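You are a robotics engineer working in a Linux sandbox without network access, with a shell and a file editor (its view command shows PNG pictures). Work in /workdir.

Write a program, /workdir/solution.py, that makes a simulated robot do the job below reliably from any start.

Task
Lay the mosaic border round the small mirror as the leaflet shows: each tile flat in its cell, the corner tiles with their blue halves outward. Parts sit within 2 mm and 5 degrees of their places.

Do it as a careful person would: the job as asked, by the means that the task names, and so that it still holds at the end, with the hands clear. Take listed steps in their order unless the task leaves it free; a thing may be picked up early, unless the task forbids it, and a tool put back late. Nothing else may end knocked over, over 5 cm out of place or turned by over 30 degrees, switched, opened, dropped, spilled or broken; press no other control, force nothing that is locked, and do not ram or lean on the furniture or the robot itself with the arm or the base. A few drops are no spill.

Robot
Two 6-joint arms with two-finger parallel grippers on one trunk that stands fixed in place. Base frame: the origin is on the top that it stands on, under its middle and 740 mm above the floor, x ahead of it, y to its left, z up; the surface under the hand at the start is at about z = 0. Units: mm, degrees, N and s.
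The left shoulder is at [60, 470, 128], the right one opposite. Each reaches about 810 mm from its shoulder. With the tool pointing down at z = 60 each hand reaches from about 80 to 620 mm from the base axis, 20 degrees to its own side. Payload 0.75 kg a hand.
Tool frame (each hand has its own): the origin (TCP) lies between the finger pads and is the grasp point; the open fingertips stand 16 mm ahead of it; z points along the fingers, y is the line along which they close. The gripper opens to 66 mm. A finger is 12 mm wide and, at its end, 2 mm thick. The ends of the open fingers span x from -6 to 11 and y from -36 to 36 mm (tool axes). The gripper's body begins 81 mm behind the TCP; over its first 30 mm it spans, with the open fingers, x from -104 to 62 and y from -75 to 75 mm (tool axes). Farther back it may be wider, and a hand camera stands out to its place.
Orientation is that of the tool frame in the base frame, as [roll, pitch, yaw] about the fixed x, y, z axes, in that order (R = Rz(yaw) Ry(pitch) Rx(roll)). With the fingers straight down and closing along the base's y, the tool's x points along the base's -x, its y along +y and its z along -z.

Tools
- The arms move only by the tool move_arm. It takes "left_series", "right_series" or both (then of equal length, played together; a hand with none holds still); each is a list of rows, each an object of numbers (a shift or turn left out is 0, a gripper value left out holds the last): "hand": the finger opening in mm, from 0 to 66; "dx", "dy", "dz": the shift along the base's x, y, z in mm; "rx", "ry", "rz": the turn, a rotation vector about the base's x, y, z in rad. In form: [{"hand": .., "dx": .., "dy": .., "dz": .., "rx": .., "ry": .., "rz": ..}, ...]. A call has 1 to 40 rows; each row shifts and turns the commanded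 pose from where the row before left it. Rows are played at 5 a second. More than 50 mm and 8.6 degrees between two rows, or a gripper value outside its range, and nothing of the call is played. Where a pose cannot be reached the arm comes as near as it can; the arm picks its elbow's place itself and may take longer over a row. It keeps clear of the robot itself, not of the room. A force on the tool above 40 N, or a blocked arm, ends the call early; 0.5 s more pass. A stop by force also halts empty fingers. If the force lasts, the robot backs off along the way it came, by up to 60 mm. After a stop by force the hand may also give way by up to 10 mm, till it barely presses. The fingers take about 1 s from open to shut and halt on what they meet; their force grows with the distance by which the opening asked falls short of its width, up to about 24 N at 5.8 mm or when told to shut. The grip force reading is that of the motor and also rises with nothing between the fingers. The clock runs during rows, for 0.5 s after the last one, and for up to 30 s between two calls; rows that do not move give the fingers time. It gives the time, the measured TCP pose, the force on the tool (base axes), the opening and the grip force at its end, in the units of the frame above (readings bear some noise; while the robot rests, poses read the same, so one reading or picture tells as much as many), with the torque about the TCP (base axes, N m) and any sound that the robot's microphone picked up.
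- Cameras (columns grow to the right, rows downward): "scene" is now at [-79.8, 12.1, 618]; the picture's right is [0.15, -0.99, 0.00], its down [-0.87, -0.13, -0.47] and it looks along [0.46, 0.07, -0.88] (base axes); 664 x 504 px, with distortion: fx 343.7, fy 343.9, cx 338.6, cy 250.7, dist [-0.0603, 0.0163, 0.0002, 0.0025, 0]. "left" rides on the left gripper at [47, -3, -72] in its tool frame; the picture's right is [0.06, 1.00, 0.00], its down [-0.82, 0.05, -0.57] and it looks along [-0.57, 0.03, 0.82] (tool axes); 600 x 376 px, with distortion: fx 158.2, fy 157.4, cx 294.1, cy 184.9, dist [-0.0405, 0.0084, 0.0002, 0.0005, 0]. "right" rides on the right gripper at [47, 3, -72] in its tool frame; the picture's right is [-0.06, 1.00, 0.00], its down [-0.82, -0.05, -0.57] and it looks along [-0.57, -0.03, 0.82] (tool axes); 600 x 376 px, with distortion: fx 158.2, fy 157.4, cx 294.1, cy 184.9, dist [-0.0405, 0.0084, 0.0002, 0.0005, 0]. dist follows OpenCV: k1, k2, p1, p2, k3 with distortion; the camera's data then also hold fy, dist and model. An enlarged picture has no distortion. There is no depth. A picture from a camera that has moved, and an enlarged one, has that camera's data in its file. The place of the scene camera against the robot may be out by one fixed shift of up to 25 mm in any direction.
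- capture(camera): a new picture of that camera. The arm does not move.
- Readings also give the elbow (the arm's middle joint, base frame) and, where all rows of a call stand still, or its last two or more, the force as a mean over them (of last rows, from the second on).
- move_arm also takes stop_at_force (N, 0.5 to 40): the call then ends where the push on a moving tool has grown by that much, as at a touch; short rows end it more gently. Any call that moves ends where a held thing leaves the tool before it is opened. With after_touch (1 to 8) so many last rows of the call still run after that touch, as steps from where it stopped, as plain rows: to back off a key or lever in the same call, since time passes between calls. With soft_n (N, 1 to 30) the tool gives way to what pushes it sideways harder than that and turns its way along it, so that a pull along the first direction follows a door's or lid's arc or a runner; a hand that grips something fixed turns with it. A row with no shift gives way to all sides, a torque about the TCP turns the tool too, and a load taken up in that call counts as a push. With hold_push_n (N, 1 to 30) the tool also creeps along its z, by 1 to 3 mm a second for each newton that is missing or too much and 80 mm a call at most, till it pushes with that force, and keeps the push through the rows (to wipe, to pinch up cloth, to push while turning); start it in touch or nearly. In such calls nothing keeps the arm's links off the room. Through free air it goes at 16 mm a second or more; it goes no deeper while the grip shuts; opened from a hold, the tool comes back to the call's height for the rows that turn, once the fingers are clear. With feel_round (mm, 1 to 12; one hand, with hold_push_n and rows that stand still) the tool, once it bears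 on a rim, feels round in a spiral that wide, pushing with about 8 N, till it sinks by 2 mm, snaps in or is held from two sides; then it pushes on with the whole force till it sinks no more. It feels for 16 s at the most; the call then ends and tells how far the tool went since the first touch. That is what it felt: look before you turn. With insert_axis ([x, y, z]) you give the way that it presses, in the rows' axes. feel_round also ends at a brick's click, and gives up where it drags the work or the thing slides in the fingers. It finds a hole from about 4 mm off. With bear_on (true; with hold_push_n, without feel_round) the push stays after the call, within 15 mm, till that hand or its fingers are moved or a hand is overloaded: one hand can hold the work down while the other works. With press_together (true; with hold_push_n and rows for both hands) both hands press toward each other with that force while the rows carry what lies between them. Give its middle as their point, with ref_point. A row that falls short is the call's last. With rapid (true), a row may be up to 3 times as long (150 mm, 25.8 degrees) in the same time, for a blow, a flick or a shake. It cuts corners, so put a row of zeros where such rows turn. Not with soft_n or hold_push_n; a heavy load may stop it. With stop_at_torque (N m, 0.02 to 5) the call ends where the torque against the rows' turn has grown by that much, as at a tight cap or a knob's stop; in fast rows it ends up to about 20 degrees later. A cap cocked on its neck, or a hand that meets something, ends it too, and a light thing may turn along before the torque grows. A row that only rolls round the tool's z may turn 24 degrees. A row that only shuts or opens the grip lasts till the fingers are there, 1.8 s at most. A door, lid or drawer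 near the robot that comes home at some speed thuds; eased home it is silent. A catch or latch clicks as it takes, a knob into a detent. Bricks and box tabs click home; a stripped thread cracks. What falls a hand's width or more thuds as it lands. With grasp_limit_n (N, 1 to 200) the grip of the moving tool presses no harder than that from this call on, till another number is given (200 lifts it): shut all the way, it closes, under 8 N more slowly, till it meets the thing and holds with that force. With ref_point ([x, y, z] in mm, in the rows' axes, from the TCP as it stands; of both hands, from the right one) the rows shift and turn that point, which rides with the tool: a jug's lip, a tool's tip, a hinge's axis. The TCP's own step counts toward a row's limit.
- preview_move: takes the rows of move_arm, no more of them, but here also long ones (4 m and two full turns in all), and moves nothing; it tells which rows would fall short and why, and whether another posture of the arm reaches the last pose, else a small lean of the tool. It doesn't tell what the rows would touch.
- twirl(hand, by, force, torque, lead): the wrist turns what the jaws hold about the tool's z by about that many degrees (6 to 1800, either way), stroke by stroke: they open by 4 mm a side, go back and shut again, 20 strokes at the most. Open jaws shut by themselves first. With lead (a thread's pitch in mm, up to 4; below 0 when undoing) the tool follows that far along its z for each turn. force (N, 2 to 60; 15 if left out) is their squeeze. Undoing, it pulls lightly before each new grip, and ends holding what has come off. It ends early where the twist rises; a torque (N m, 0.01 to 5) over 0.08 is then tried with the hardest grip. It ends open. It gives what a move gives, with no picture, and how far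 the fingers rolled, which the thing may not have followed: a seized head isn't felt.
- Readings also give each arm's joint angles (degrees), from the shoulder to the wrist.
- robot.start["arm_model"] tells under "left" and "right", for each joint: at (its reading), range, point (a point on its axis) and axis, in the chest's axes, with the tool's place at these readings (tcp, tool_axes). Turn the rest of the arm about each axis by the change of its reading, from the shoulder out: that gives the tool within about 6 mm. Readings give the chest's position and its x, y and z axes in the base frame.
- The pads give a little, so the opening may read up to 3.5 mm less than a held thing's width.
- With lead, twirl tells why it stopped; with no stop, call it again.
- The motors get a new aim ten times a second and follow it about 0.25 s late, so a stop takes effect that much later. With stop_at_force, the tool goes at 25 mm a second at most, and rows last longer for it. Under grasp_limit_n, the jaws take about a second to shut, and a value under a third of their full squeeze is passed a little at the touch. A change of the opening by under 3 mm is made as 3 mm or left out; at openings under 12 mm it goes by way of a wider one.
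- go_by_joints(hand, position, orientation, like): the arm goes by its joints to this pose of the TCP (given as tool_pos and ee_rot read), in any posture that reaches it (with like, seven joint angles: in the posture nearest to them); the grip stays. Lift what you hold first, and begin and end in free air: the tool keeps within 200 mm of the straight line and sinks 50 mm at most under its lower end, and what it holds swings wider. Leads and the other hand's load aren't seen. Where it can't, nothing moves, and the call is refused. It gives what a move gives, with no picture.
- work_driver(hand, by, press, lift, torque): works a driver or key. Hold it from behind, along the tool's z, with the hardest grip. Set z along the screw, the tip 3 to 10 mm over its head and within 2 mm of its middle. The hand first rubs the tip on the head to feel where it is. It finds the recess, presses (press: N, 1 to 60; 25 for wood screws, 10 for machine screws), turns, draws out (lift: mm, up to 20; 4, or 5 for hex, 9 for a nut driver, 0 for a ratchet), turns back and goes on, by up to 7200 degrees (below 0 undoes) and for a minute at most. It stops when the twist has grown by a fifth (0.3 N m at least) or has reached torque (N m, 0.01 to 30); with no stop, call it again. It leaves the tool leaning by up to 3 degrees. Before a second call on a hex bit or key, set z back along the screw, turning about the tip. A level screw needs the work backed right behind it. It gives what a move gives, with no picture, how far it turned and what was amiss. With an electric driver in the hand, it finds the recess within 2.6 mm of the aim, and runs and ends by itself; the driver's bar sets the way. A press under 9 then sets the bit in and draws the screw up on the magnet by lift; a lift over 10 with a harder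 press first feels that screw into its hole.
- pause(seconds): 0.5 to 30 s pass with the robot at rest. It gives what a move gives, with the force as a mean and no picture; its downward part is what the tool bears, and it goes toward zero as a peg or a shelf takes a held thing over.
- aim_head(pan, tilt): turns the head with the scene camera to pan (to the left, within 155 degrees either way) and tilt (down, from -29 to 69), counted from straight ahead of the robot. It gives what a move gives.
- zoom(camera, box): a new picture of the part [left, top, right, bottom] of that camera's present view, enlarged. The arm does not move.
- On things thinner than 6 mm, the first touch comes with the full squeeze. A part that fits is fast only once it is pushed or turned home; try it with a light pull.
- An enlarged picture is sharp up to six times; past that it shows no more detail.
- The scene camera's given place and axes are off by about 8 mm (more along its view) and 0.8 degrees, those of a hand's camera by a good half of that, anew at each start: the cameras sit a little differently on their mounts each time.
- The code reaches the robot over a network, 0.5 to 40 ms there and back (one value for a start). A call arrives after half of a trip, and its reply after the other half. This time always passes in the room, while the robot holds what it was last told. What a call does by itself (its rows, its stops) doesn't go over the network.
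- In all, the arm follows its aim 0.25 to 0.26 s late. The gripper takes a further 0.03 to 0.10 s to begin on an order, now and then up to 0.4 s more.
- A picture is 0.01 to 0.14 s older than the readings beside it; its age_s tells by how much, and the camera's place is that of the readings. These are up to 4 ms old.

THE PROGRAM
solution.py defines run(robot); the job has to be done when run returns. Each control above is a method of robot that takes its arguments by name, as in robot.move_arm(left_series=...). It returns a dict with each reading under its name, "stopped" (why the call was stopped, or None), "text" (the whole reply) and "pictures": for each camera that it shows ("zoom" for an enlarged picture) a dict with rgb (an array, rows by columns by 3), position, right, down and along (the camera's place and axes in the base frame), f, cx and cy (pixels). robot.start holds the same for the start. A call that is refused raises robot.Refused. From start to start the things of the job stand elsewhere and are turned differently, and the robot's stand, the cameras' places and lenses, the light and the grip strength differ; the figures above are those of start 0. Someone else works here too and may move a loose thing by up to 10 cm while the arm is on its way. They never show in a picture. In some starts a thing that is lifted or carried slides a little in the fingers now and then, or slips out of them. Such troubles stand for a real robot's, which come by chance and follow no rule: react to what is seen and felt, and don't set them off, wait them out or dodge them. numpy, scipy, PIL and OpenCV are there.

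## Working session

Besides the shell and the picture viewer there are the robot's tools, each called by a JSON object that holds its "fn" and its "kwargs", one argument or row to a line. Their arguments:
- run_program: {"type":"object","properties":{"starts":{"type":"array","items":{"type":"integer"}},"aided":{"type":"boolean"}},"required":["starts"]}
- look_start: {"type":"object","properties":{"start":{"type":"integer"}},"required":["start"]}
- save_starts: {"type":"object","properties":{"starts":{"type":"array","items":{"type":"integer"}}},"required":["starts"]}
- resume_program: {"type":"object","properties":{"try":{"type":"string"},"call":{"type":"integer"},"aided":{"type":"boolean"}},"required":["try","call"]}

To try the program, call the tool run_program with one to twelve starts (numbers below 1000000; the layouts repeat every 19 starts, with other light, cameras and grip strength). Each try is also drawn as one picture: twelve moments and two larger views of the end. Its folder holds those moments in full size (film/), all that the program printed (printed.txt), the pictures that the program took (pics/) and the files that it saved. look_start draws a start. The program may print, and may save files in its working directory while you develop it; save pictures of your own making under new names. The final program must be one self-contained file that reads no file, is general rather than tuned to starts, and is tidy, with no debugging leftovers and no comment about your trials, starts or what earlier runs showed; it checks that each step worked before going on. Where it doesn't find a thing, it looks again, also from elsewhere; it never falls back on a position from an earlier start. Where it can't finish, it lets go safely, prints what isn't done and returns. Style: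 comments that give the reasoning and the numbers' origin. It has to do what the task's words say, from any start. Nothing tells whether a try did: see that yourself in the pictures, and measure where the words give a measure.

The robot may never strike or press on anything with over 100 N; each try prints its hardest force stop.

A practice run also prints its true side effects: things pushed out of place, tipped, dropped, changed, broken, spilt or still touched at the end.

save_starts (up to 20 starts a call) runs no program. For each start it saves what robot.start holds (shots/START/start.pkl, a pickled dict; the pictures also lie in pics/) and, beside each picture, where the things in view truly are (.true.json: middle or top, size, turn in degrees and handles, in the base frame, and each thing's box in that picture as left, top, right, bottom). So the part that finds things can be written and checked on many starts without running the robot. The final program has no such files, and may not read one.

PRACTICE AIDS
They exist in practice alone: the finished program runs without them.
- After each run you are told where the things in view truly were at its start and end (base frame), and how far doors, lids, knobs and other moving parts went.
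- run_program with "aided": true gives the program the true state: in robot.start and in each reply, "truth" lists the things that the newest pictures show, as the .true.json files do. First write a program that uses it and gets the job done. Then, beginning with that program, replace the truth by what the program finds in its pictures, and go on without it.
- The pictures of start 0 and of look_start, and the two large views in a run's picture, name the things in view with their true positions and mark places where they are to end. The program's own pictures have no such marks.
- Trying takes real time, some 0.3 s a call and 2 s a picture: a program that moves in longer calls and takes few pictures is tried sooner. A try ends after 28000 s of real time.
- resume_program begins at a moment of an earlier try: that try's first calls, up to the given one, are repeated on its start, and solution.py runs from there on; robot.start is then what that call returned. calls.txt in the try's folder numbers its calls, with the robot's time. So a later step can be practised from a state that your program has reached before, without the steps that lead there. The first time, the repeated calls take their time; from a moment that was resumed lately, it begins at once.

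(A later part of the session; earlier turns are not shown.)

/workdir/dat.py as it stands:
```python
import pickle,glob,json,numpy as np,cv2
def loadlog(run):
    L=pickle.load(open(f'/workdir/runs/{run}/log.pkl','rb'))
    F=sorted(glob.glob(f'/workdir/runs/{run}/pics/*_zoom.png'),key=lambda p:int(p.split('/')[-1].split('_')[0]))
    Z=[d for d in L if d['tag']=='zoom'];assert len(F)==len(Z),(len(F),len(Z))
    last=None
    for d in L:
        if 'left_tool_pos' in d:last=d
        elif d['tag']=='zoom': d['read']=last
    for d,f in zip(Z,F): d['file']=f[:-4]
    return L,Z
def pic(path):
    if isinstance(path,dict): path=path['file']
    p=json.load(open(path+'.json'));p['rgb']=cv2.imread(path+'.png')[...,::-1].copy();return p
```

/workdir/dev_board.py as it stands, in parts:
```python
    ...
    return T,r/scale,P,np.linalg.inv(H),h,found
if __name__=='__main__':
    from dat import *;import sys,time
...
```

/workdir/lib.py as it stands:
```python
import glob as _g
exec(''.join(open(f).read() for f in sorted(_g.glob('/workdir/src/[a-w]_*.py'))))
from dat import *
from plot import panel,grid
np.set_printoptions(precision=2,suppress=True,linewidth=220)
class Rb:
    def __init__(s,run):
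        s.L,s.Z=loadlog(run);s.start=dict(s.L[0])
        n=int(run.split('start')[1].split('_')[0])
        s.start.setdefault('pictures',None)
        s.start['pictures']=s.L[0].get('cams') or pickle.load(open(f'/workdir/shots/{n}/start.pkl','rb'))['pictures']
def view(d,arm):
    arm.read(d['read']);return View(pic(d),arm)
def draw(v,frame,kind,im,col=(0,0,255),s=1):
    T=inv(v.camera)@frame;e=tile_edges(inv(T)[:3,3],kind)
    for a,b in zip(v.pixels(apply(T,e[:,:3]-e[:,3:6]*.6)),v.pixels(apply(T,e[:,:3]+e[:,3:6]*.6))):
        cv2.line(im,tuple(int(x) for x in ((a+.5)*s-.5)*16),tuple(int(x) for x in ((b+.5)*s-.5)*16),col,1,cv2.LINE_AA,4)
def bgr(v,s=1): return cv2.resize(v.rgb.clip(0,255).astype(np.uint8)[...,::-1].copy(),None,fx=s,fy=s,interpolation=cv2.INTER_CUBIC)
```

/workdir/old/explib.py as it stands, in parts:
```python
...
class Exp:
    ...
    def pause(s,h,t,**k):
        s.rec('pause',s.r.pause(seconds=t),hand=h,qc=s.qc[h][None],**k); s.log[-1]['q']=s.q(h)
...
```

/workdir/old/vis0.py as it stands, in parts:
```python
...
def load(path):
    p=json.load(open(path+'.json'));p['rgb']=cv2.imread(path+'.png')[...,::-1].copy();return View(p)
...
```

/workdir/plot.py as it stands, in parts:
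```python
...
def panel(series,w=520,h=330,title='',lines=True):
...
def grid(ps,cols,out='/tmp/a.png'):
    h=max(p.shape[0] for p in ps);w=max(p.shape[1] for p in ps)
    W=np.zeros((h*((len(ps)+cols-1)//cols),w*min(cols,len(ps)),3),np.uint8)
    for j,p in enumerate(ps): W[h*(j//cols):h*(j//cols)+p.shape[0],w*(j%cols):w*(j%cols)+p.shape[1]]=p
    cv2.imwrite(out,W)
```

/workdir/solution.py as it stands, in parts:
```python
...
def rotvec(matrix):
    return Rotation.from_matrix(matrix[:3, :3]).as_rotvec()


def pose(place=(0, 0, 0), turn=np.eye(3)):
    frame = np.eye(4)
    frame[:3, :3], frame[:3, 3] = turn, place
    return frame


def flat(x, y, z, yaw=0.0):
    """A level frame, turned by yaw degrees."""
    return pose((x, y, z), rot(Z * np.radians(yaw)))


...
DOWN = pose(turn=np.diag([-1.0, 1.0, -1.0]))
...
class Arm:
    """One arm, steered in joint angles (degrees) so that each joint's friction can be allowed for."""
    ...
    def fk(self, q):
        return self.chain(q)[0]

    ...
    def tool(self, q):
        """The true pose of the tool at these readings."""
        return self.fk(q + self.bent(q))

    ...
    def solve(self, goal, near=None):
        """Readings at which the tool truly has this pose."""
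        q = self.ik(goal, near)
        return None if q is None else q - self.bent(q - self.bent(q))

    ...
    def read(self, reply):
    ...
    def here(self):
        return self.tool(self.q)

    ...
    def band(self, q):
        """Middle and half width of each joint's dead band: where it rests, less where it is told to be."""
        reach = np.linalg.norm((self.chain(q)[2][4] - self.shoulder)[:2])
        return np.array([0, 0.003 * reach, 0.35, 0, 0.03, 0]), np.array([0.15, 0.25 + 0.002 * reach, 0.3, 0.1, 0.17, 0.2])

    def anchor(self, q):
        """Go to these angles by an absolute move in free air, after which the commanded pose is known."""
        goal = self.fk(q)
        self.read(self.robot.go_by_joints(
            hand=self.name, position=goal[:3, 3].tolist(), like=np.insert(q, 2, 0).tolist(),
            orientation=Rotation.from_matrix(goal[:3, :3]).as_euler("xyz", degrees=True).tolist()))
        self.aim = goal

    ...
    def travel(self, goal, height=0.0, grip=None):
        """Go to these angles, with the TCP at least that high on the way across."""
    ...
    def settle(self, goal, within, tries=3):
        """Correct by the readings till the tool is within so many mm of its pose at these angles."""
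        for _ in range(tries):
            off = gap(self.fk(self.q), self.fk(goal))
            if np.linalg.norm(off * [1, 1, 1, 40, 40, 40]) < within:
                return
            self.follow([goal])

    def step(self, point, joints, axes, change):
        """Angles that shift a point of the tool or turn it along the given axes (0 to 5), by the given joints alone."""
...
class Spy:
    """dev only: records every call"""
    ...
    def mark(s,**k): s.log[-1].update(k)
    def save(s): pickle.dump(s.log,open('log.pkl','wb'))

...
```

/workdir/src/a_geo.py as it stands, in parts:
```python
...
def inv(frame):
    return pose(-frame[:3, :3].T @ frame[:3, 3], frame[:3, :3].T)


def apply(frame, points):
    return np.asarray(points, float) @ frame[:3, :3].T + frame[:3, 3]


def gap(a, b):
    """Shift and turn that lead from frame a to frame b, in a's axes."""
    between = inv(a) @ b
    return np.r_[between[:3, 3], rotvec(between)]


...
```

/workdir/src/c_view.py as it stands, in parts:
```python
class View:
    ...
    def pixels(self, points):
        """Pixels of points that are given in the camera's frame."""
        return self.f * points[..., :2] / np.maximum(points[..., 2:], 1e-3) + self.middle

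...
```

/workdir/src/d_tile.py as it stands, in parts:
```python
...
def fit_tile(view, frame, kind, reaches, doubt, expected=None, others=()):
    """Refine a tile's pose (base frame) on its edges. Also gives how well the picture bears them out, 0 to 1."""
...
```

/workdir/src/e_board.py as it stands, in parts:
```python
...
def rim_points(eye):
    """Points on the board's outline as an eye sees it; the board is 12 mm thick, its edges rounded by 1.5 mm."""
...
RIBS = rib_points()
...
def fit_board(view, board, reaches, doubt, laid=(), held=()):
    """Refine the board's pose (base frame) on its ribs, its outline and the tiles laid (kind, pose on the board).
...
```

View /tmp/a.png

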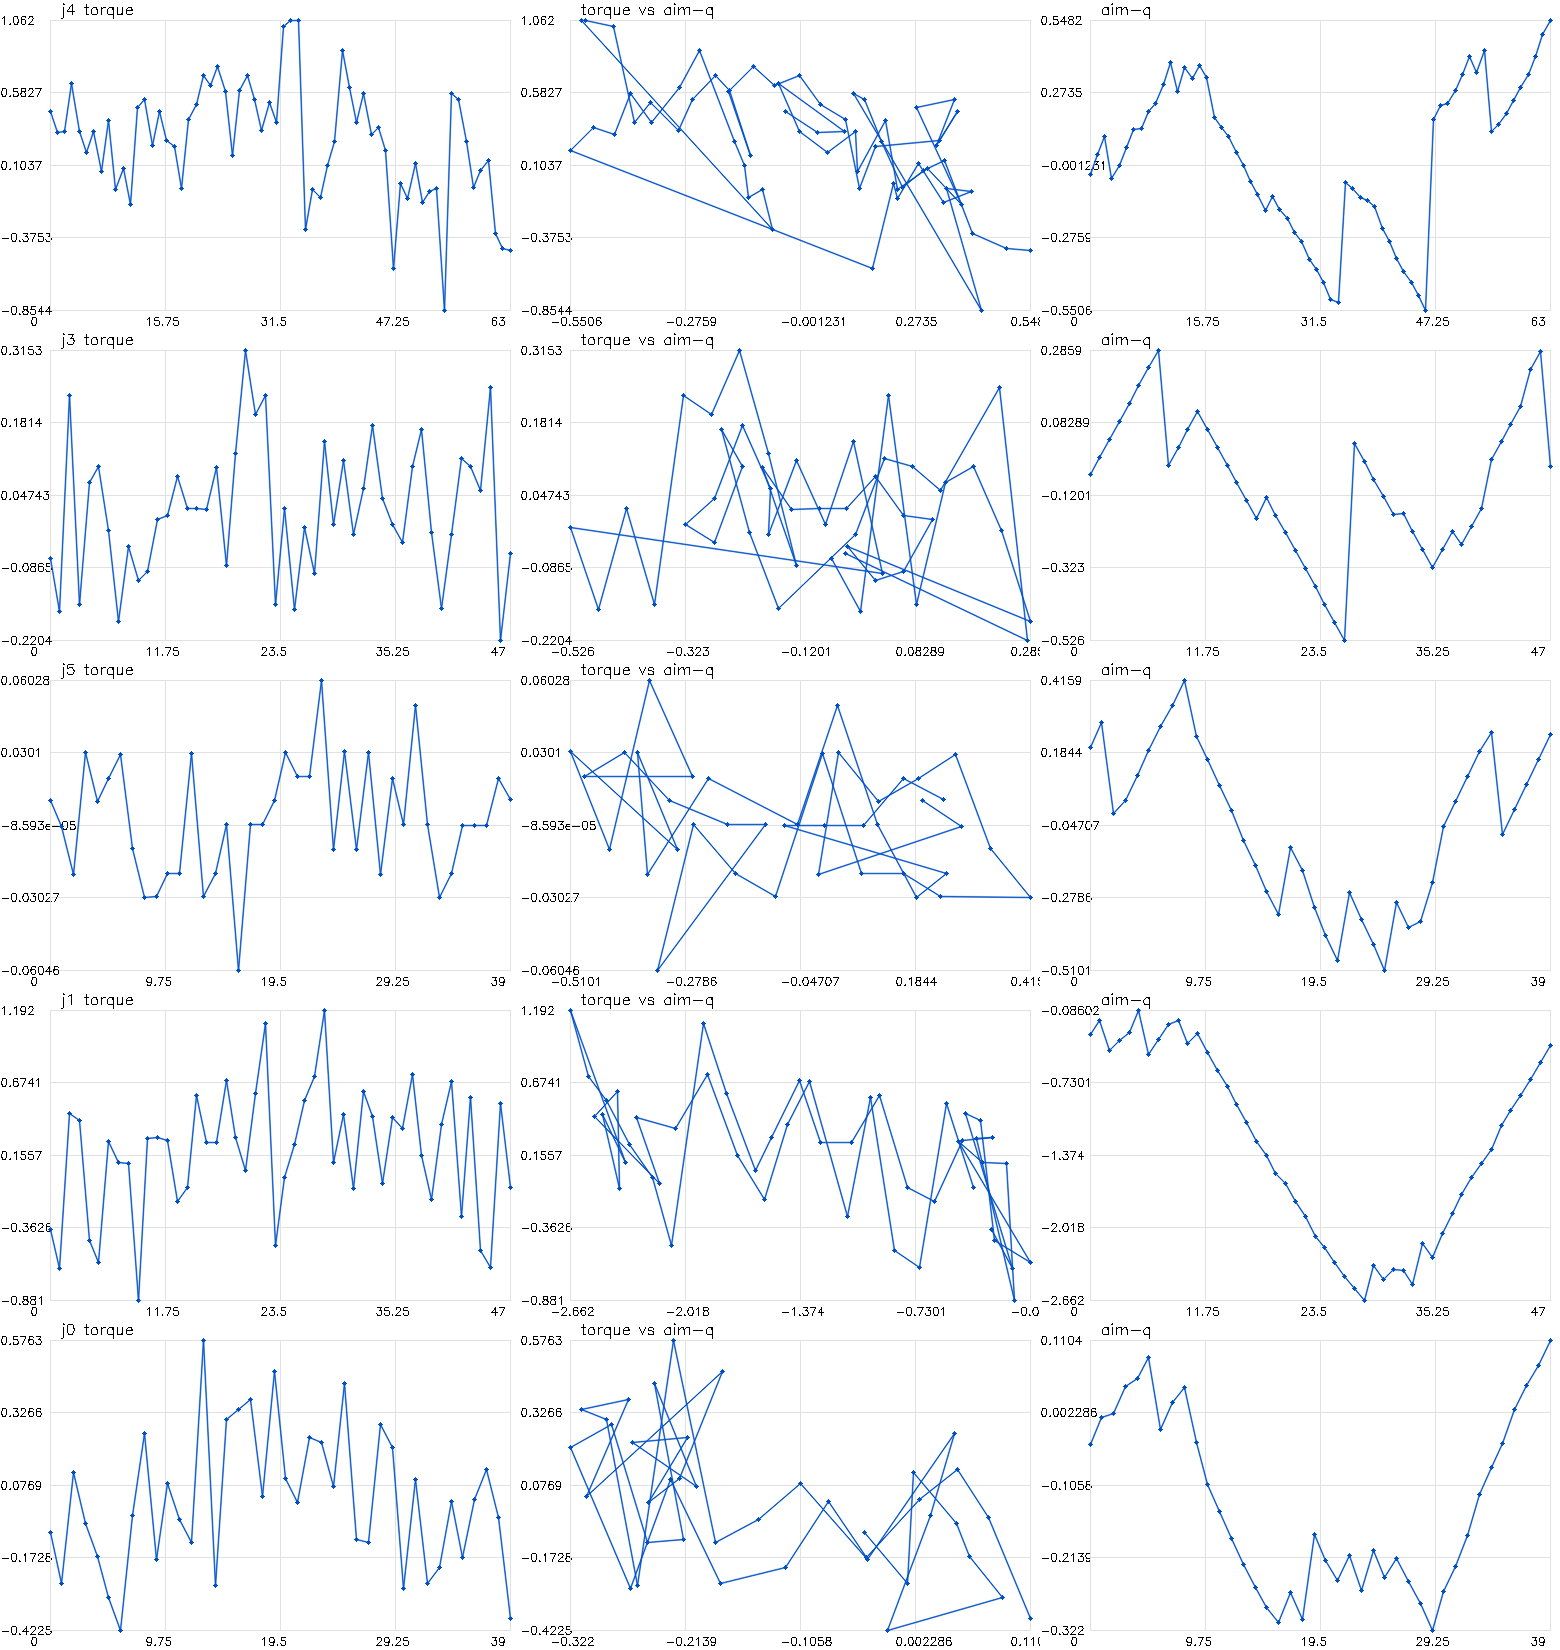

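```bash
cd /workdir && cat > exp/e3.py <<'EOF'

def run(robot):
    robot=Spy(robot)
    try:
        arms=[Arm(robot,n) for n in ('left','right')]
        arms[1].anchor(arms[1].solve(flat(400,-400,240)@DOWN))
        a=arms[0]
        q0=a.solve(flat(300,80,110)@DOWN)
        E=np.eye(6)
        def to(qs,tag):
            rows=[]
            for q in qs:
                aim=a.fk(q)
                shift, turn = aim[:3, 3] - a.aim[:3, 3], rotvec(aim[:3, :3] @ a.aim[:3, :3].T)
                rows+=[dict(zip(("dx", "dy", "dz", "rx", "ry", "rz"), np.r_[shift, turn].tolist()))]
                a.aim=aim
            a.read(robot.move_arm(left_series=rows)); robot.mark(exp=tag,q=a.q,aimq=q)
        def fresh():
            a.anchor(q0+[0,-3,0,0,0,0]);a.anchor(q0+[0,.8,0,0,0,0]);a.anchor(q0)
            robot.pause(seconds=10)
        for tag,j,w in (('j4 w5',4,E[5]*2),('j4 w1',4,E[1]*.5),('j3 w5',3,E[5]*2),('j3 w1',3,E[1]*.5)):
            fresh();q=q0.copy();n=10
            for d in [1]*n+[-1]*2*n+[1]*n:
                q=q.copy();q[j]+=d*.07; to([q+w,q],tag)
        for tag,w in (('none w5',E[5]*2),('none w1',E[1]*.5),('back4',E[4]*2),('back3',E[3]*2),('back0',E[0]*1)):
            fresh()
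            for i in range(20): to([q0+w,q0],tag)
        for tag,w in (('gj4',E[4]*2),('gj3',E[3]*2),('gj0',E[0]*1)):
            fresh()
            for i in range(15):
                a.anchor(q0+w);a.anchor(q0);robot.mark(exp=tag,q=a.q,aimq=q0)
    finally: robot.save()
EOF
cat src/[a-x]_*.py exp/e3.py > solution.py
cat > t6.py <<'EOF'
from lib import *
import sys
L=pickle.load(open('runs/%s/log.pkl'%sys.argv[1],'rb'))
ps=[]
for tag in dict.fromkeys(d['exp'] for d in L if 'exp' in d):
    D=[d for d in L if d.get('exp')==tag]
    A=np.array([d['aimq'] for d in D]);Q=np.array([d['q'] for d in D]);P=np.array([d['left_tool_pos'] for d in D])
    j=np.ptp(A,axis=0).argmax()
    ps.append(panel([Q[:,k]-Q[0,k] for k in range(6)]+[A[:,j]-A[0,j]],title=tag,w=400,h=260))
    ps.append(panel([P[:,k]-P[0,k] for k in range(3)],title='xyz',w=400,h=260))
    print(tag,'sd of diff/sqrt2',np.diff(Q,axis=0).std(0)/1.41,np.diff(P,axis=0).std(0)/1.41)
grid(ps,4)
EOF
```

```text
(no output)
```

{"fn": "run_program", "kwargs": {
  "starts": [0],
  "aided": true
}}

```text
start 0: the program ran to its end; ended at 467 s after 399 calls; force stops 0; side effects: none; picture: runs/012_start0/film.png
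truly, at the start (base frame, mm): small mirror board middle [290.0, 13.0, 17.0], turned -2.0 degrees; two-colour corner tile middle [210.0, 333.0, 13.0], turned -26.0 degrees; two-colour corner tile middle [405.0, -213.0, 16.0], turned -91.0 degrees; two-colour corner tile middle [447.0, -58.0, 16.0], turned -11.0 degrees; two-colour corner tile middle [388.0, 337.0, 14.0], turned 45.0 degrees; teal mosaic tile middle [422.0, 227.0, 16.0], turned -138.0 degrees; yellow mosaic tile middle [235.0, 216.0, 16.0], turned 108.0 degrees; blue mosaic tile middle [441.0, -157.0, 16.0], turned -62.0 degrees; teal mosaic tile middle [206.0, -204.0, 12.0], turned 80.0 degrees; yellow mosaic tile middle [384.0, -159.0, 16.0], turned 46.0 degrees; blue mosaic tile middle [216.0, 283.0, 16.0], turned -5.0 degrees; white mosaic tile middle [427.0, 146.0, 16.0], turned 113.0 degrees; teal mosaic tile middle [311.0, -291.0, 16.0], turned -50.0 degrees; yellow mosaic tile middle [265.0, -129.0, 16.0], turned 63.0 degrees; blue mosaic tile middle [335.0, 229.0, 16.0], turned -86.0 degrees; teal mosaic tile middle [335.0, 163.0, 16.0], turned -99.0 degrees
truly, at the end (base frame, mm): small mirror board middle [290.0, 13.0, 17.0], turned -2.0 degrees; two-colour corner tile middle [210.0, 333.0, 13.0], turned -26.0 degrees; two-colour corner tile middle [405.0, -213.0, 16.0], turned -91.0 degrees; two-colour corner tile middle [447.0, -58.0, 16.0], turned -11.0 degrees; two-colour corner tile middle [388.0, 337.0, 14.0], turned 45.0 degrees; teal mosaic tile middle [422.0, 227.0, 16.0], turned -138.0 degrees; yellow mosaic tile middle [235.0, 216.0, 16.0], turned 108.0 degrees; blue mosaic tile middle [441.0, -157.0, 16.0], turned -62.0 degrees; teal mosaic tile middle [206.0, -204.0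, 12.0], turned 80.0 degrees; yellow mosaic tile middle [384.0, -159.0, 16.0], turned 46.0 degrees; blue mosaic tile middle [216.0, 283.0, 16.0], turned -5.0 degrees; white mosaic tile middle [427.0, 146.0, 16.0], turned 113.0 degrees; teal mosaic tile middle [311.0, -291.0, 16.0], turned -50.0 degrees; yellow mosaic tile middle [265.0, -129.0, 16.0], turned 63.0 degrees; blue mosaic tile middle [335.0, 229.0, 16.0], turned -86.0 degrees; teal mosaic tile middle [335.0, 163.0, 16.0], turned -99.0 degrees
```

```bash
cd /workdir && python3 t6.py 012_start0
```

```text
j4 w5 sd of diff/sqrt2 [0.02 0.02 0.03 0.03 0.1  0.12] [0.18 0.28 0.09]
j4 w1 sd of diff/sqrt2 [0.02 0.03 0.05 0.05 0.1  0.04] [0.23 0.32 0.14]
j3 w5 sd of diff/sqrt2 [0.02 0.02 0.05 0.1  0.11 0.15] [0.35 0.24 0.15]
j3 w1 sd of diff/sqrt2 [0.02 0.02 0.04 0.09 0.08 0.04] [0.3  0.21 0.13]
none w5 sd of diff/sqrt2 [0.01 0.01 0.02 0.01 0.02 0.1 ] [0.05 0.04 0.03]
none w1 sd of diff/sqrt2 [0.01 0.02 0.04 0.04 0.05 0.02] [0.14 0.17 0.11]
back4 sd of diff/sqrt2 [0.01 0.02 0.04 0.04 0.24 0.03] [0.4  0.58 0.11]
back3 sd of diff/sqrt2 [0.01 0.03 0.05 0.12 0.09 0.06] [0.32 0.28 0.15]
back0 sd of diff/sqrt2 [0.05 0.02 0.05 0.06 0.1  0.05] [0.26 0.24 0.15]
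gj4 sd of diff/sqrt2 [0.02 0.03 0.04 0.04 0.19 0.02] [0.34 0.48 0.14]
gj3 sd of diff/sqrt2 [0.01 0.03 0.04 0.09 0.11 0.04] [0.31 0.28 0.15]
gj0 sd of diff/sqrt2 [0.05 0.02 0.04 0.01 0.09 0.05] [0.36 0.22 0.17]
```

View /tmp/a.png

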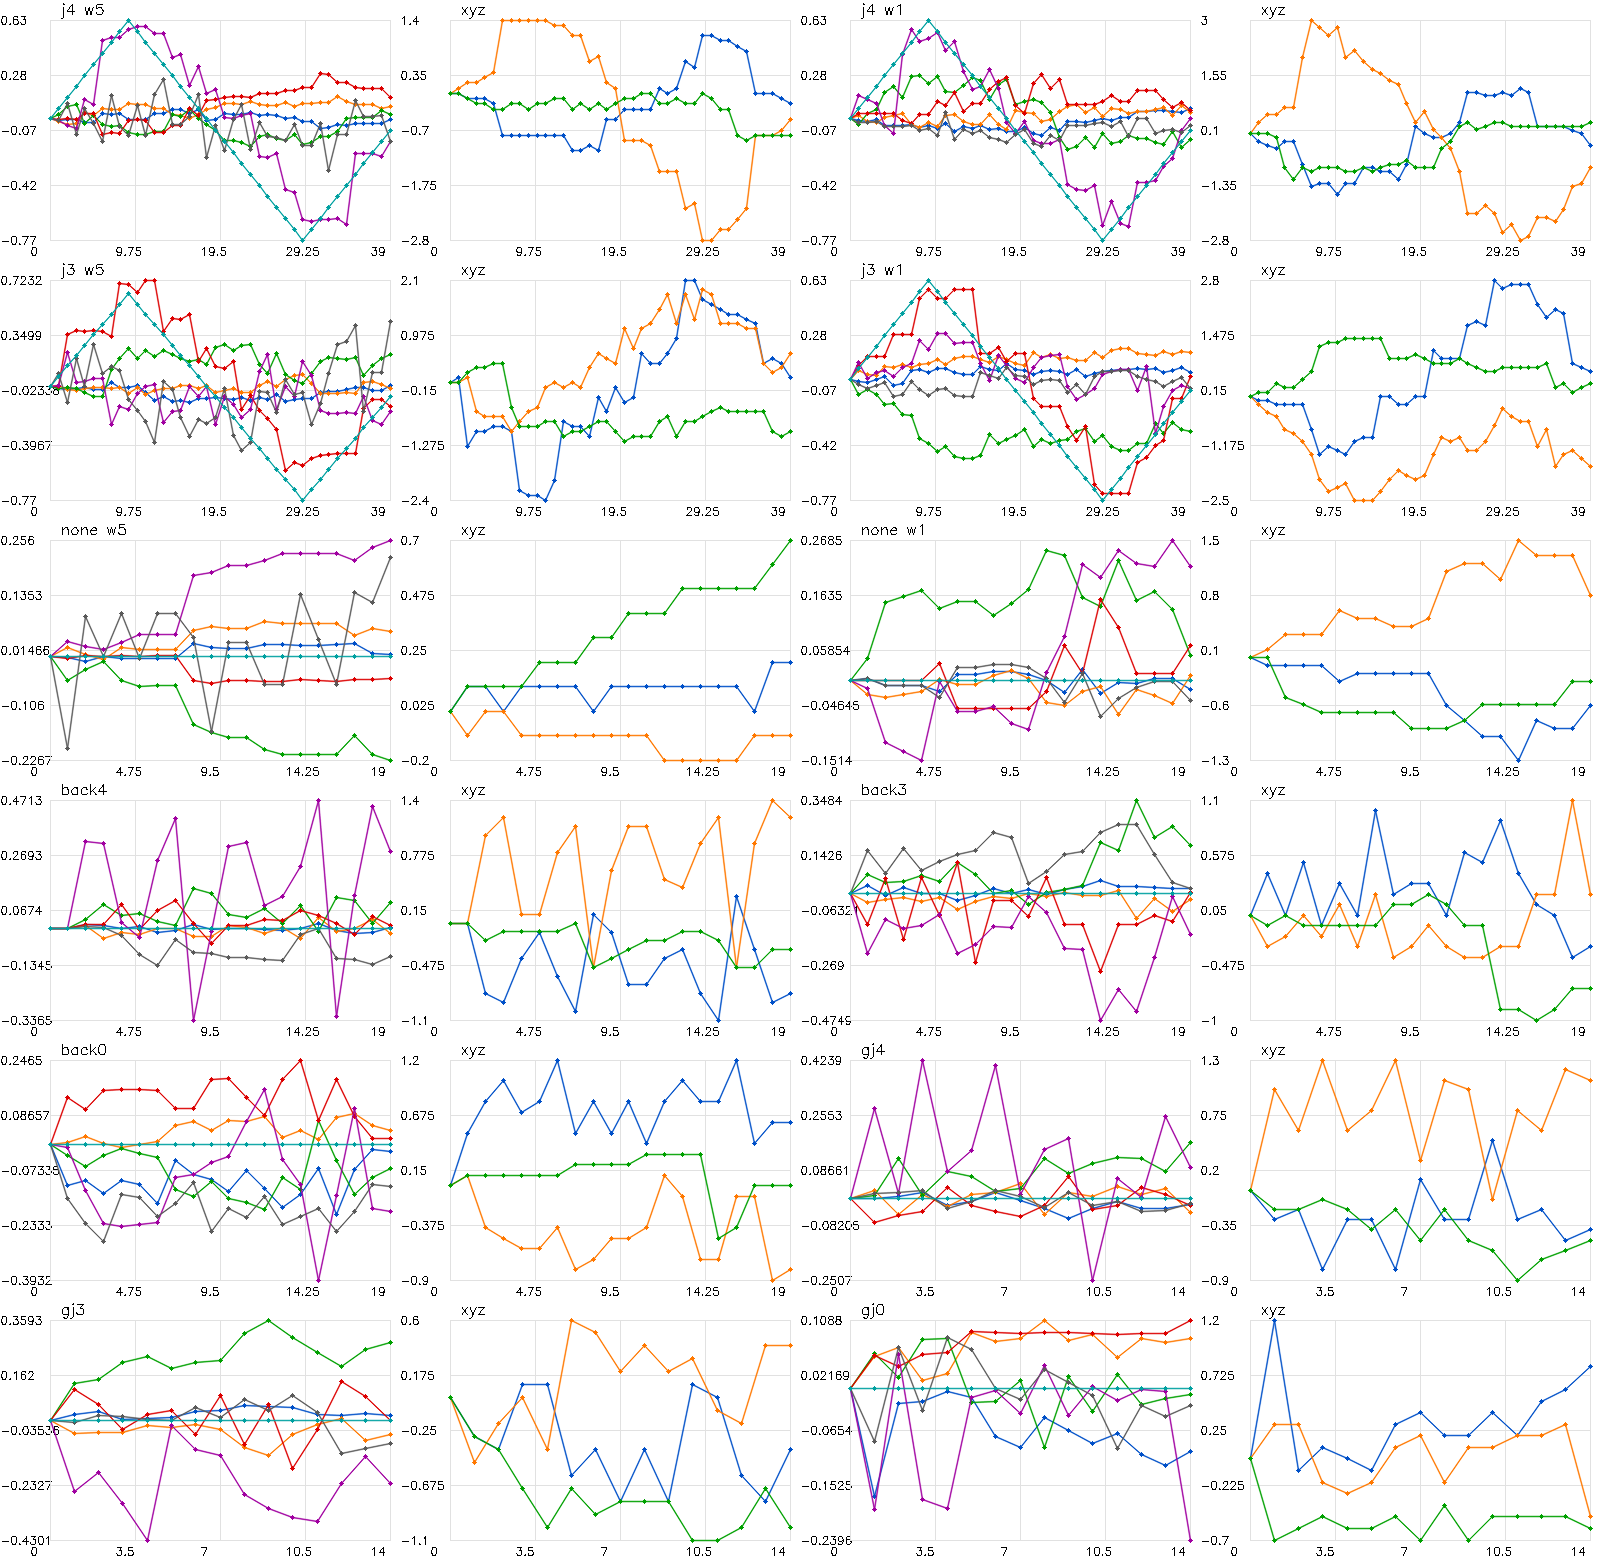

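```bash
cd /workdir && cat > exp/e4.py <<'EOF'

def run(robot):
    robot=Spy(robot)
    rng=np.random.default_rng(1)
    try:
        arms=[Arm(robot,n) for n in ('left','right')]
        arms[1].anchor(arms[1].solve(flat(400,-400,240)@DOWN))
        a=arms[0]
        E=np.eye(6)
        def play(qs):
            rows=[]
            for q in qs:
                aim=a.fk(q)
                shift, turn = aim[:3, 3] - a.aim[:3, 3], rotvec(aim[:3, :3] @ a.aim[:3, :3].T)
                rows+=[dict(zip(("dx", "dy", "dz", "rx", "ry", "rz"), np.r_[shift, turn].tolist()))]
                a.aim=aim
            a.read(robot.move_arm(left_series=rows))
        def go(q,ff,gain,wig,parts=1):
            way=np.where(abs(q-a.q)>0.02,np.sign(q-a.q),0)
            mid,half=a.band(q);half=half*np.array([1,1,1,ff,ff,ff])
            aim_q=q-mid+way*half
            rest=a.q-mid
            qs=[aim_q+wig] if wig is not None else []
            if parts>1: qs=[aim_q+(a.q-q)*(1-k/parts) for k in range(1,parts)]
            play(qs+[aim_q])
            a.aim=a.fk(aim_q+gain*np.clip(a.q-q,-.6,.6))
        S={'ff1 g1':(1,1,None),'ff1 g.4':(1,.4,None),'ff0 g.4':(0,.4,None),'ff.5 g.4':(.5,.4,None),'ff.5 g.4 w5':(.5,.4,E[5]*1.5),'ff.5 g.4 w1':(.5,.4,E[1]*-.5)}
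        for rep in range(14):
            place=flat(rng.uniform(200,380),rng.uniform(-60,130),110,rng.uniform(-90,90))@DOWN
            for tag,(ff,gain,wig) in S.items():
                a.anchor(a.solve(pose(Z*40)@place))
                q=a.solve(pose(Z*12)@place);a.travel(q);a.settle(q,1.0)
                a.travel(a.solve(place,a.q))
                goal=a.here()[:3,3]+np.r_[rng.normal(0,.8,2),0]
                offs=[]
                for n in range(14):
                    off=goal-a.here()[:3,3];offs.append(off)
                    if np.linalg.norm(off[:2])<.3: break
                    go(a.step(a.here()[:3,3],[3,4],[0,1],np.r_[off,0,0,0]),ff,gain,wig)
                q=a.step(a.here()[:3,3],[1],[2],Z*-4);q0=a.q
                parts=(1,4)[rep%2]
                go(q,ff,gain,None,parts)
                robot.mark(exp=tag,offs=offs,parts=parts,dmiss=a.here()[:3,3]-a.tool(q)[:3,3],qmiss=a.q-q)
    finally: robot.save()
EOF
cat src/[a-x]_*.py exp/e4.py > solution.py
cat > t8.py <<'EOF'
from lib import *
import sys
L=pickle.load(open('runs/%s/log.pkl'%sys.argv[1],'rb'))
for tag in dict.fromkeys(d['exp'] for d in L if 'exp' in d):
    D=[d for d in L if d.get('exp')==tag]
    n=[len(d['offs'])-1 for d in D];o=np.vstack([d['offs'][1:] for d in D if len(d['offs'])>1])
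    print(tag,n,'mean %.1f'%np.mean(n),'rms',np.sqrt((o**2).mean(0)))
    for p in sorted(set(d['parts'] for d in D)):
        m=np.array([d['dmiss'] for d in D if d['parts']==p]);print('    parts',p,'desc',m.mean(0),m.std(0))
for p in sorted(set(d['parts'] for d in L if 'exp' in d)):
    m=np.array([d['dmiss'] for d in L if d.get('parts')==p]);q=np.array([d['qmiss'] for d in L if d.get('parts')==p]);print(p,m.mean(0),m.std(0),q.mean(0),q.std(0))
EOF
```

```text
(no output)
```

{"fn": "run_program", "kwargs": {
  "starts": [0],
  "aided": true
}}

```text
start 0: the program crashed; ended at 689 s after 818 calls; force stops 0; side effects: none; picture: runs/013_start0/film.png
truly, at the start (base frame, mm): small mirror board middle [290.0, 13.0, 17.0], turned -2.0 degrees; two-colour corner tile middle [210.0, 333.0, 13.0], turned -26.0 degrees; two-colour corner tile middle [405.0, -213.0, 16.0], turned -91.0 degrees; two-colour corner tile middle [447.0, -58.0, 16.0], turned -11.0 degrees; two-colour corner tile middle [388.0, 337.0, 14.0], turned 45.0 degrees; teal mosaic tile middle [422.0, 227.0, 16.0], turned -138.0 degrees; yellow mosaic tile middle [235.0, 216.0, 16.0], turned 108.0 degrees; blue mosaic tile middle [441.0, -157.0, 16.0], turned -62.0 degrees; teal mosaic tile middle [206.0, -204.0, 12.0], turned 80.0 degrees; yellow mosaic tile middle [384.0, -159.0, 16.0], turned 46.0 degrees; blue mosaic tile middle [216.0, 283.0, 16.0], turned -5.0 degrees; white mosaic tile middle [427.0, 146.0, 16.0], turned 113.0 degrees; teal mosaic tile middle [311.0, -291.0, 16.0], turned -50.0 degrees; yellow mosaic tile middle [265.0, -129.0, 16.0], turned 63.0 degrees; blue mosaic tile middle [335.0, 229.0, 16.0], turned -86.0 degrees; teal mosaic tile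 middle [335.0, 163.0, 16.0], turned -99.0 degrees
truly, at the end (base frame, mm): small mirror board middle [290.0, 13.0, 17.0], turned -2.0 degrees; two-colour corner tile middle [210.0, 333.0, 13.0], turned -26.0 degrees; two-colour corner tile middle [405.0, -213.0, 16.0], turned -91.0 degrees; two-colour corner tile middle [447.0, -58.0, 16.0], turned -11.0 degrees; two-colour corner tile middle [388.0, 337.0, 14.0], turned 45.0 degrees; teal mosaic tile middle [422.0, 227.0, 16.0], turned -138.0 degrees; yellow mosaic tile middle [235.0, 216.0, 16.0], turned 108.0 degrees; blue mosaic tile middle [441.0, -157.0, 16.0], turned -62.0 degrees; teal mosaic tile middle [206.0, -204.0, 12.0], turned 80.0 degrees; yellow mosaic tile middle [384.0, -159.0, 16.0], turned 46.0 degrees; blue mosaic tile middle [216.0, 283.0, 16.0], turned -5.0 degrees; white mosaic tile middle [427.0, 146.0, 16.0], turned 113.0 degrees; teal mosaic tile middle [311.0, -291.0, 16.0], turned -50.0 degrees; yellow mosaic tile middle [265.0, -129.0, 16.0], turned 63.0 degrees; blue mosaic tile middle [335.0, 229.0, 16.0], turned -86.0 degrees; teal mosaic tile middle [335.0, 163.0, 16.0], turned -99.0 degrees
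Traceback (most recent call last):
  File "solution.py", line 1216, in run
    a.anchor(a.solve(pose(Z*40)@place))
    ~~~~~~~~^^^^^^^^^^^^^^^^^^^^^^^^^^^
  File "solution.py", line 185, in anchor
    goal = self.fk(q)
  File "solution.py", line 111, in fk
    return self.chain(q)[0]
           ~~~~~~~~~~^^^
  File "solution.py", line 104, in chain
    for i, angle in enumerate(np.radians(q - self.at)):
                                         ~~^~~~~~~~~
TypeError: unsupported operand type(s) for -: 'NoneType' and 'float'
```

```bash
cd /workdir && python3 t8.py 013_start0
```

```text
ff1 g1 [13, 7, 1, 6, 4, 4, 13, 6, 5, 1, 1, 13] mean 6.2 rms [0.59 0.75 1.15]
    parts 1 desc [0.04 0.36 0.27] [0.47 0.51 1.29]
    parts 4 desc [-0.1   0.34 -1.02] [0.25 0.32 1.56]
ff1 g.4 [6, 0, 10, 2, 6, 2, 5, 3, 12, 1, 13, 0] mean 5.0 rms [0.47 0.61 1.17]
    parts 1 desc [0.01 0.04 0.12] [0.35 0.39 1.  ]
    parts 4 desc [ 0.14 -0.03 -0.55] [0.34 0.47 0.78]
ff0 g.4 [1, 13, 13, 13, 2, 1, 7, 8, 6, 0, 8, 0] mean 6.0 rms [0.43 0.49 2.13]
    parts 1 desc [ 0.41  0.09 -0.02] [0.4  0.23 1.56]
    parts 4 desc [-0.11  0.27 -1.37] [0.16 0.23 1.66]
ff.5 g.4 [0, 10, 2, 7, 8, 13, 6, 0, 4, 13, 4, 8] mean 6.2 rms [0.45 0.49 0.71]
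    parts 1 desc [ 0.23 -0.26  0.67] [0.24 0.54 1.2 ]
    parts 4 desc [ 0.02  0.23 -2.4 ] [0.2  0.29 2.04]
ff.5 g.4 w5 [1, 5, 10, 1, 1, 1, 4, 1, 2, 6, 2, 4] mean 3.2 rms [0.39 0.54 0.41]
    parts 1 desc [ 0.28 -0.31  0.83] [0.22 0.35 1.15]
    parts 4 desc [ 0.02 -0.5  -0.62] [0.25 0.43 0.86]
ff.5 g.4 w1 [4, 0, 3, 2, 3, 7, 6, 1, 0, 3, 4, 3] mean 3.0 rms [0.45 0.38 0.54]
    parts 1 desc [ 0.11  0.04 -0.47] [0.47 0.44 1.  ]
    parts 4 desc [-0.19 -0.01 -0.25] [0.21 0.27 1.22]
1 [ 0.18 -0.01  0.23] [0.4  0.48 1.29] [-0.01 -0.03  0.   -0.03 -0.03 -0.02] [0.04 0.18 0.09 0.13 0.17 0.11]
4 [-0.04  0.05 -1.03] [0.26 0.45 1.59] [-0.01  0.08  0.05  0.02 -0.05 -0.04] [0.03 0.22 0.24 0.09 0.25 0.11]
```

```bash
cd /workdir
cat > t9.py <<'EOF'
from lib import *
import sys
def setup(run):
    rb=Rb(run);arms={n:Arm(rb,n) for n in('left','right')}
    cal=[d for d in rb.L if 'cal' in d][0]['cal']
    for n,a in arms.items(): a.errors,a.mount,a.balance=cal[n]
    return rb,arms
def drawb(v,board,im,s=1):
    T=inv(v.camera)@board
    for e,col in((RIBS,(255,0,255)),(rim_points(inv(T)[:3,3]),(0,255,0))):
        for a in v.pixels(apply(T,e[:,:3])):
            if abs(a).max()<2000: cv2.circle(im,tuple(int(x) for x in ((a+.5)*s-.5)*16),20,col,-1,cv2.LINE_AA,4)
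if __name__=='__main__':
    ims=[]
    for run in sys.argv[1:]:
        rb,arms=setup(run)
        for d in rb.Z:
            if d['kind']!='laid':continue
            v=view(d,arms[d['hand']]);laid=list(d['laid'].values());home=d['home']
            b,sp,ag,tr=fit_board(v,d['board'],(4,2,1,.8),(3,3,2,.5,.5,1.5),laid,[d['board']@home])
            fr,borne,_=fit_tile(v,b@home,d['tkind'],(2,1,.6),(1,1,1.5,3,3,3),others=[b@f for _,f in laid])
            f=inv(b)@fr
            print(d['n'],d['cell'],d['tkind'],'board',gap(d['board'],b)[:3],ag,tr,'sd',np.sqrt(np.diag(inv(home)[:3,:3]@sp[:3,:3]@home[:3,:3])),'tile',f[:3,3]-home[:3,3],np.degrees(rotvec(f[:3,:3]@home[:3,:3].T)),'%.2f'%borne)
            im=bgr(v);draw(v,fr,d['tkind'],im);drawb(v,b,im);cv2.putText(im,str(d['n']),(5,20),0,.6,(255,255,255));ims.append(im)
    grid(ims[:12],3)
EOF
python3 t9.py 009_start3 009_start0
```

```text
111 (5, 4) corner board [ 0.05 -0.05  0.29] 24 24 sd [0.13 0.11 0.59] tile [-1.    1.29  2.56] [ -1.36 -10.42  -0.8 ] 0.69
150 (5, 0) corner board [ 0.01 -0.03  0.12] 28 28 sd [0.18 0.1  0.44] tile [ 0.37  0.21 -0.89] [-0.65 -1.2   0.06] 0.89
196 (0, 0) corner board [-0.09  0.03  0.36] 23 27 sd [0.16 0.14 0.58] tile [-0.87 -0.23 -0.05] [-1.96  1.86  0.72] 0.96
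242 (0, 4) corner board [0.02 0.11 0.57] 28 28 sd [0.17 0.1  0.42] tile [-0.87  0.03  0.03] [2.55 7.04 0.64] 0.80
287 (1, 4) teal board [-0.   -0.05  0.08] 33 33 sd [0.1  0.11 0.7 ] tile [ 0.49 -0.08 -0.58] [-0.99  1.16 -0.  ] 0.97
316 (4, 0) teal board [ 0.09 -0.33 -1.23] 29 36 sd [0.18 0.14 0.88] tile [ 0.26  0.7  -0.51] [ 0.77 -2.01  0.89] 0.90
406 (1, 0) teal board [-0.03  0.02  0.32] 38 38 sd [0.12 0.11 0.66] tile [ 0.4  -0.18 -0.22] [-2.19  0.12  0.48] 0.98
507 (4, 4) teal board [-0.   -0.01 -0.11] 51 53 sd [0.04 0.03 0.18] tile [-0.67 -0.37 -0.58] [ 0.71  0.5  -0.78] 0.86
590 (0, 1) yellow board [ 0.04 -0.09  0.79] 34 34 sd [0.07 0.16 0.67] tile [ 0.19 -0.61 -0.79] [-1.85 -0.75  0.65] 0.94
829 (5, 2) blue board [ 0.04  0.   -0.23] 24 29 sd [0.18 0.19 1.53] tile [-0.9   0.26  0.68] [-2.48 -0.59  0.2 ] 0.91
944 (0, 3) white board [-0.05  0.31 -0.02] 30 30 sd [0.1  0.47 1.12] tile [-0.33 -0.78  1.14] [1.93 0.15 0.06] 0.98
981 (5, 1) white board [ 0.03 -0.23  0.11] 28 30 sd [0.1  0.25 0.8 ] tile [-0.85  0.05 -0.04] [-1.84 -0.51 -0.29] 0.99
111 (5, 0) corner board [-0.03 -0.07  0.35] 22 22 sd [0.17 0.08 0.49] tile [-0.57  0.16 -0.28] [-1.6  -0.78  0.34] 0.89
154 (0, 0) corner board [ 0.01 -0.   -0.16] 23 25 sd [0.13 0.11 0.56] tile [ 0.04 -0.32 -1.26] [ 0.06  0.43 -0.11] 0.96
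192 (5, 4) corner board [-0.02  0.03  0.03] 27 27 sd [0.12 0.13 0.44] tile [ 0.38 -0.65 -0.05] [-0.24 -4.11 -0.25] 0.89
247 (4, 4) teal board [-0.26 -0.58  3.42] 34 46 sd [0.1  0.08 0.58] tile [-2.33 -0.83  4.82] [ 0.85 -4.61  0.16] 0.79
330 (4, 0) teal board [ 0.05 -0.06 -0.25] 32 36 sd [0.13 0.14 0.69] tile [-0.44  0.08  1.7 ] [-0.77  0.41  0.73] 0.96
414 (1, 0) teal board [-0.03 -0.02 -0.1 ] 35 36 sd [0.09 0.05 0.7 ] tile [-0.34 -0.43  0.16] [-0.68  0.13  0.03] 0.94
494 (2, 0) yellow board [-0.02 -0.01  0.04] 33 34 sd [0.04 0.21 0.79] tile [-0.41  0.09  1.22] [-0.23  0.77 -0.17] 0.95
551 (0, 1) yellow board [0.01 0.02 0.07] 25 40 sd [0.08 0.17 0.57] tile [-0.46 -0.76 -1.82] [-0.44 -0.98 -0.57] 0.93
614 (5, 3) yellow board [-0.04  0.    0.1 ] 40 43 sd [0.1  0.03 0.52] tile [ 0.56  0.72 -0.28] [ 1.05  0.54 -0.12] 0.88
669 (3, 4) yellow board [-0.1  -0.19  0.96] 27 32 sd [0.15 0.11 1.06] tile [-0.25  0.71 -0.86] [ 0.67 -0.11 -0.07] 0.96
690 (2, 4) blue board [ 0.01  0.   -0.05] 39 41 sd [0.1  0.19 0.62] tile [1.04 0.22 0.34] [ 0.21  0.04 -0.35] 0.91
830 (5, 1) white board [-0.13  0.2   0.28] 36 40 sd [0.16 0.12 0.82] tile [ 0.62 -0.11 -0.36] [-0.28 -0.08  0.09] 0.93
876 (0, 3) white board [0.03 0.05 0.61] 35 35 sd [0.03 0.15 0.52] tile [-0.1  -0.54 -0.49] [ 1.26 -0.08 -0.13] 0.90
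```

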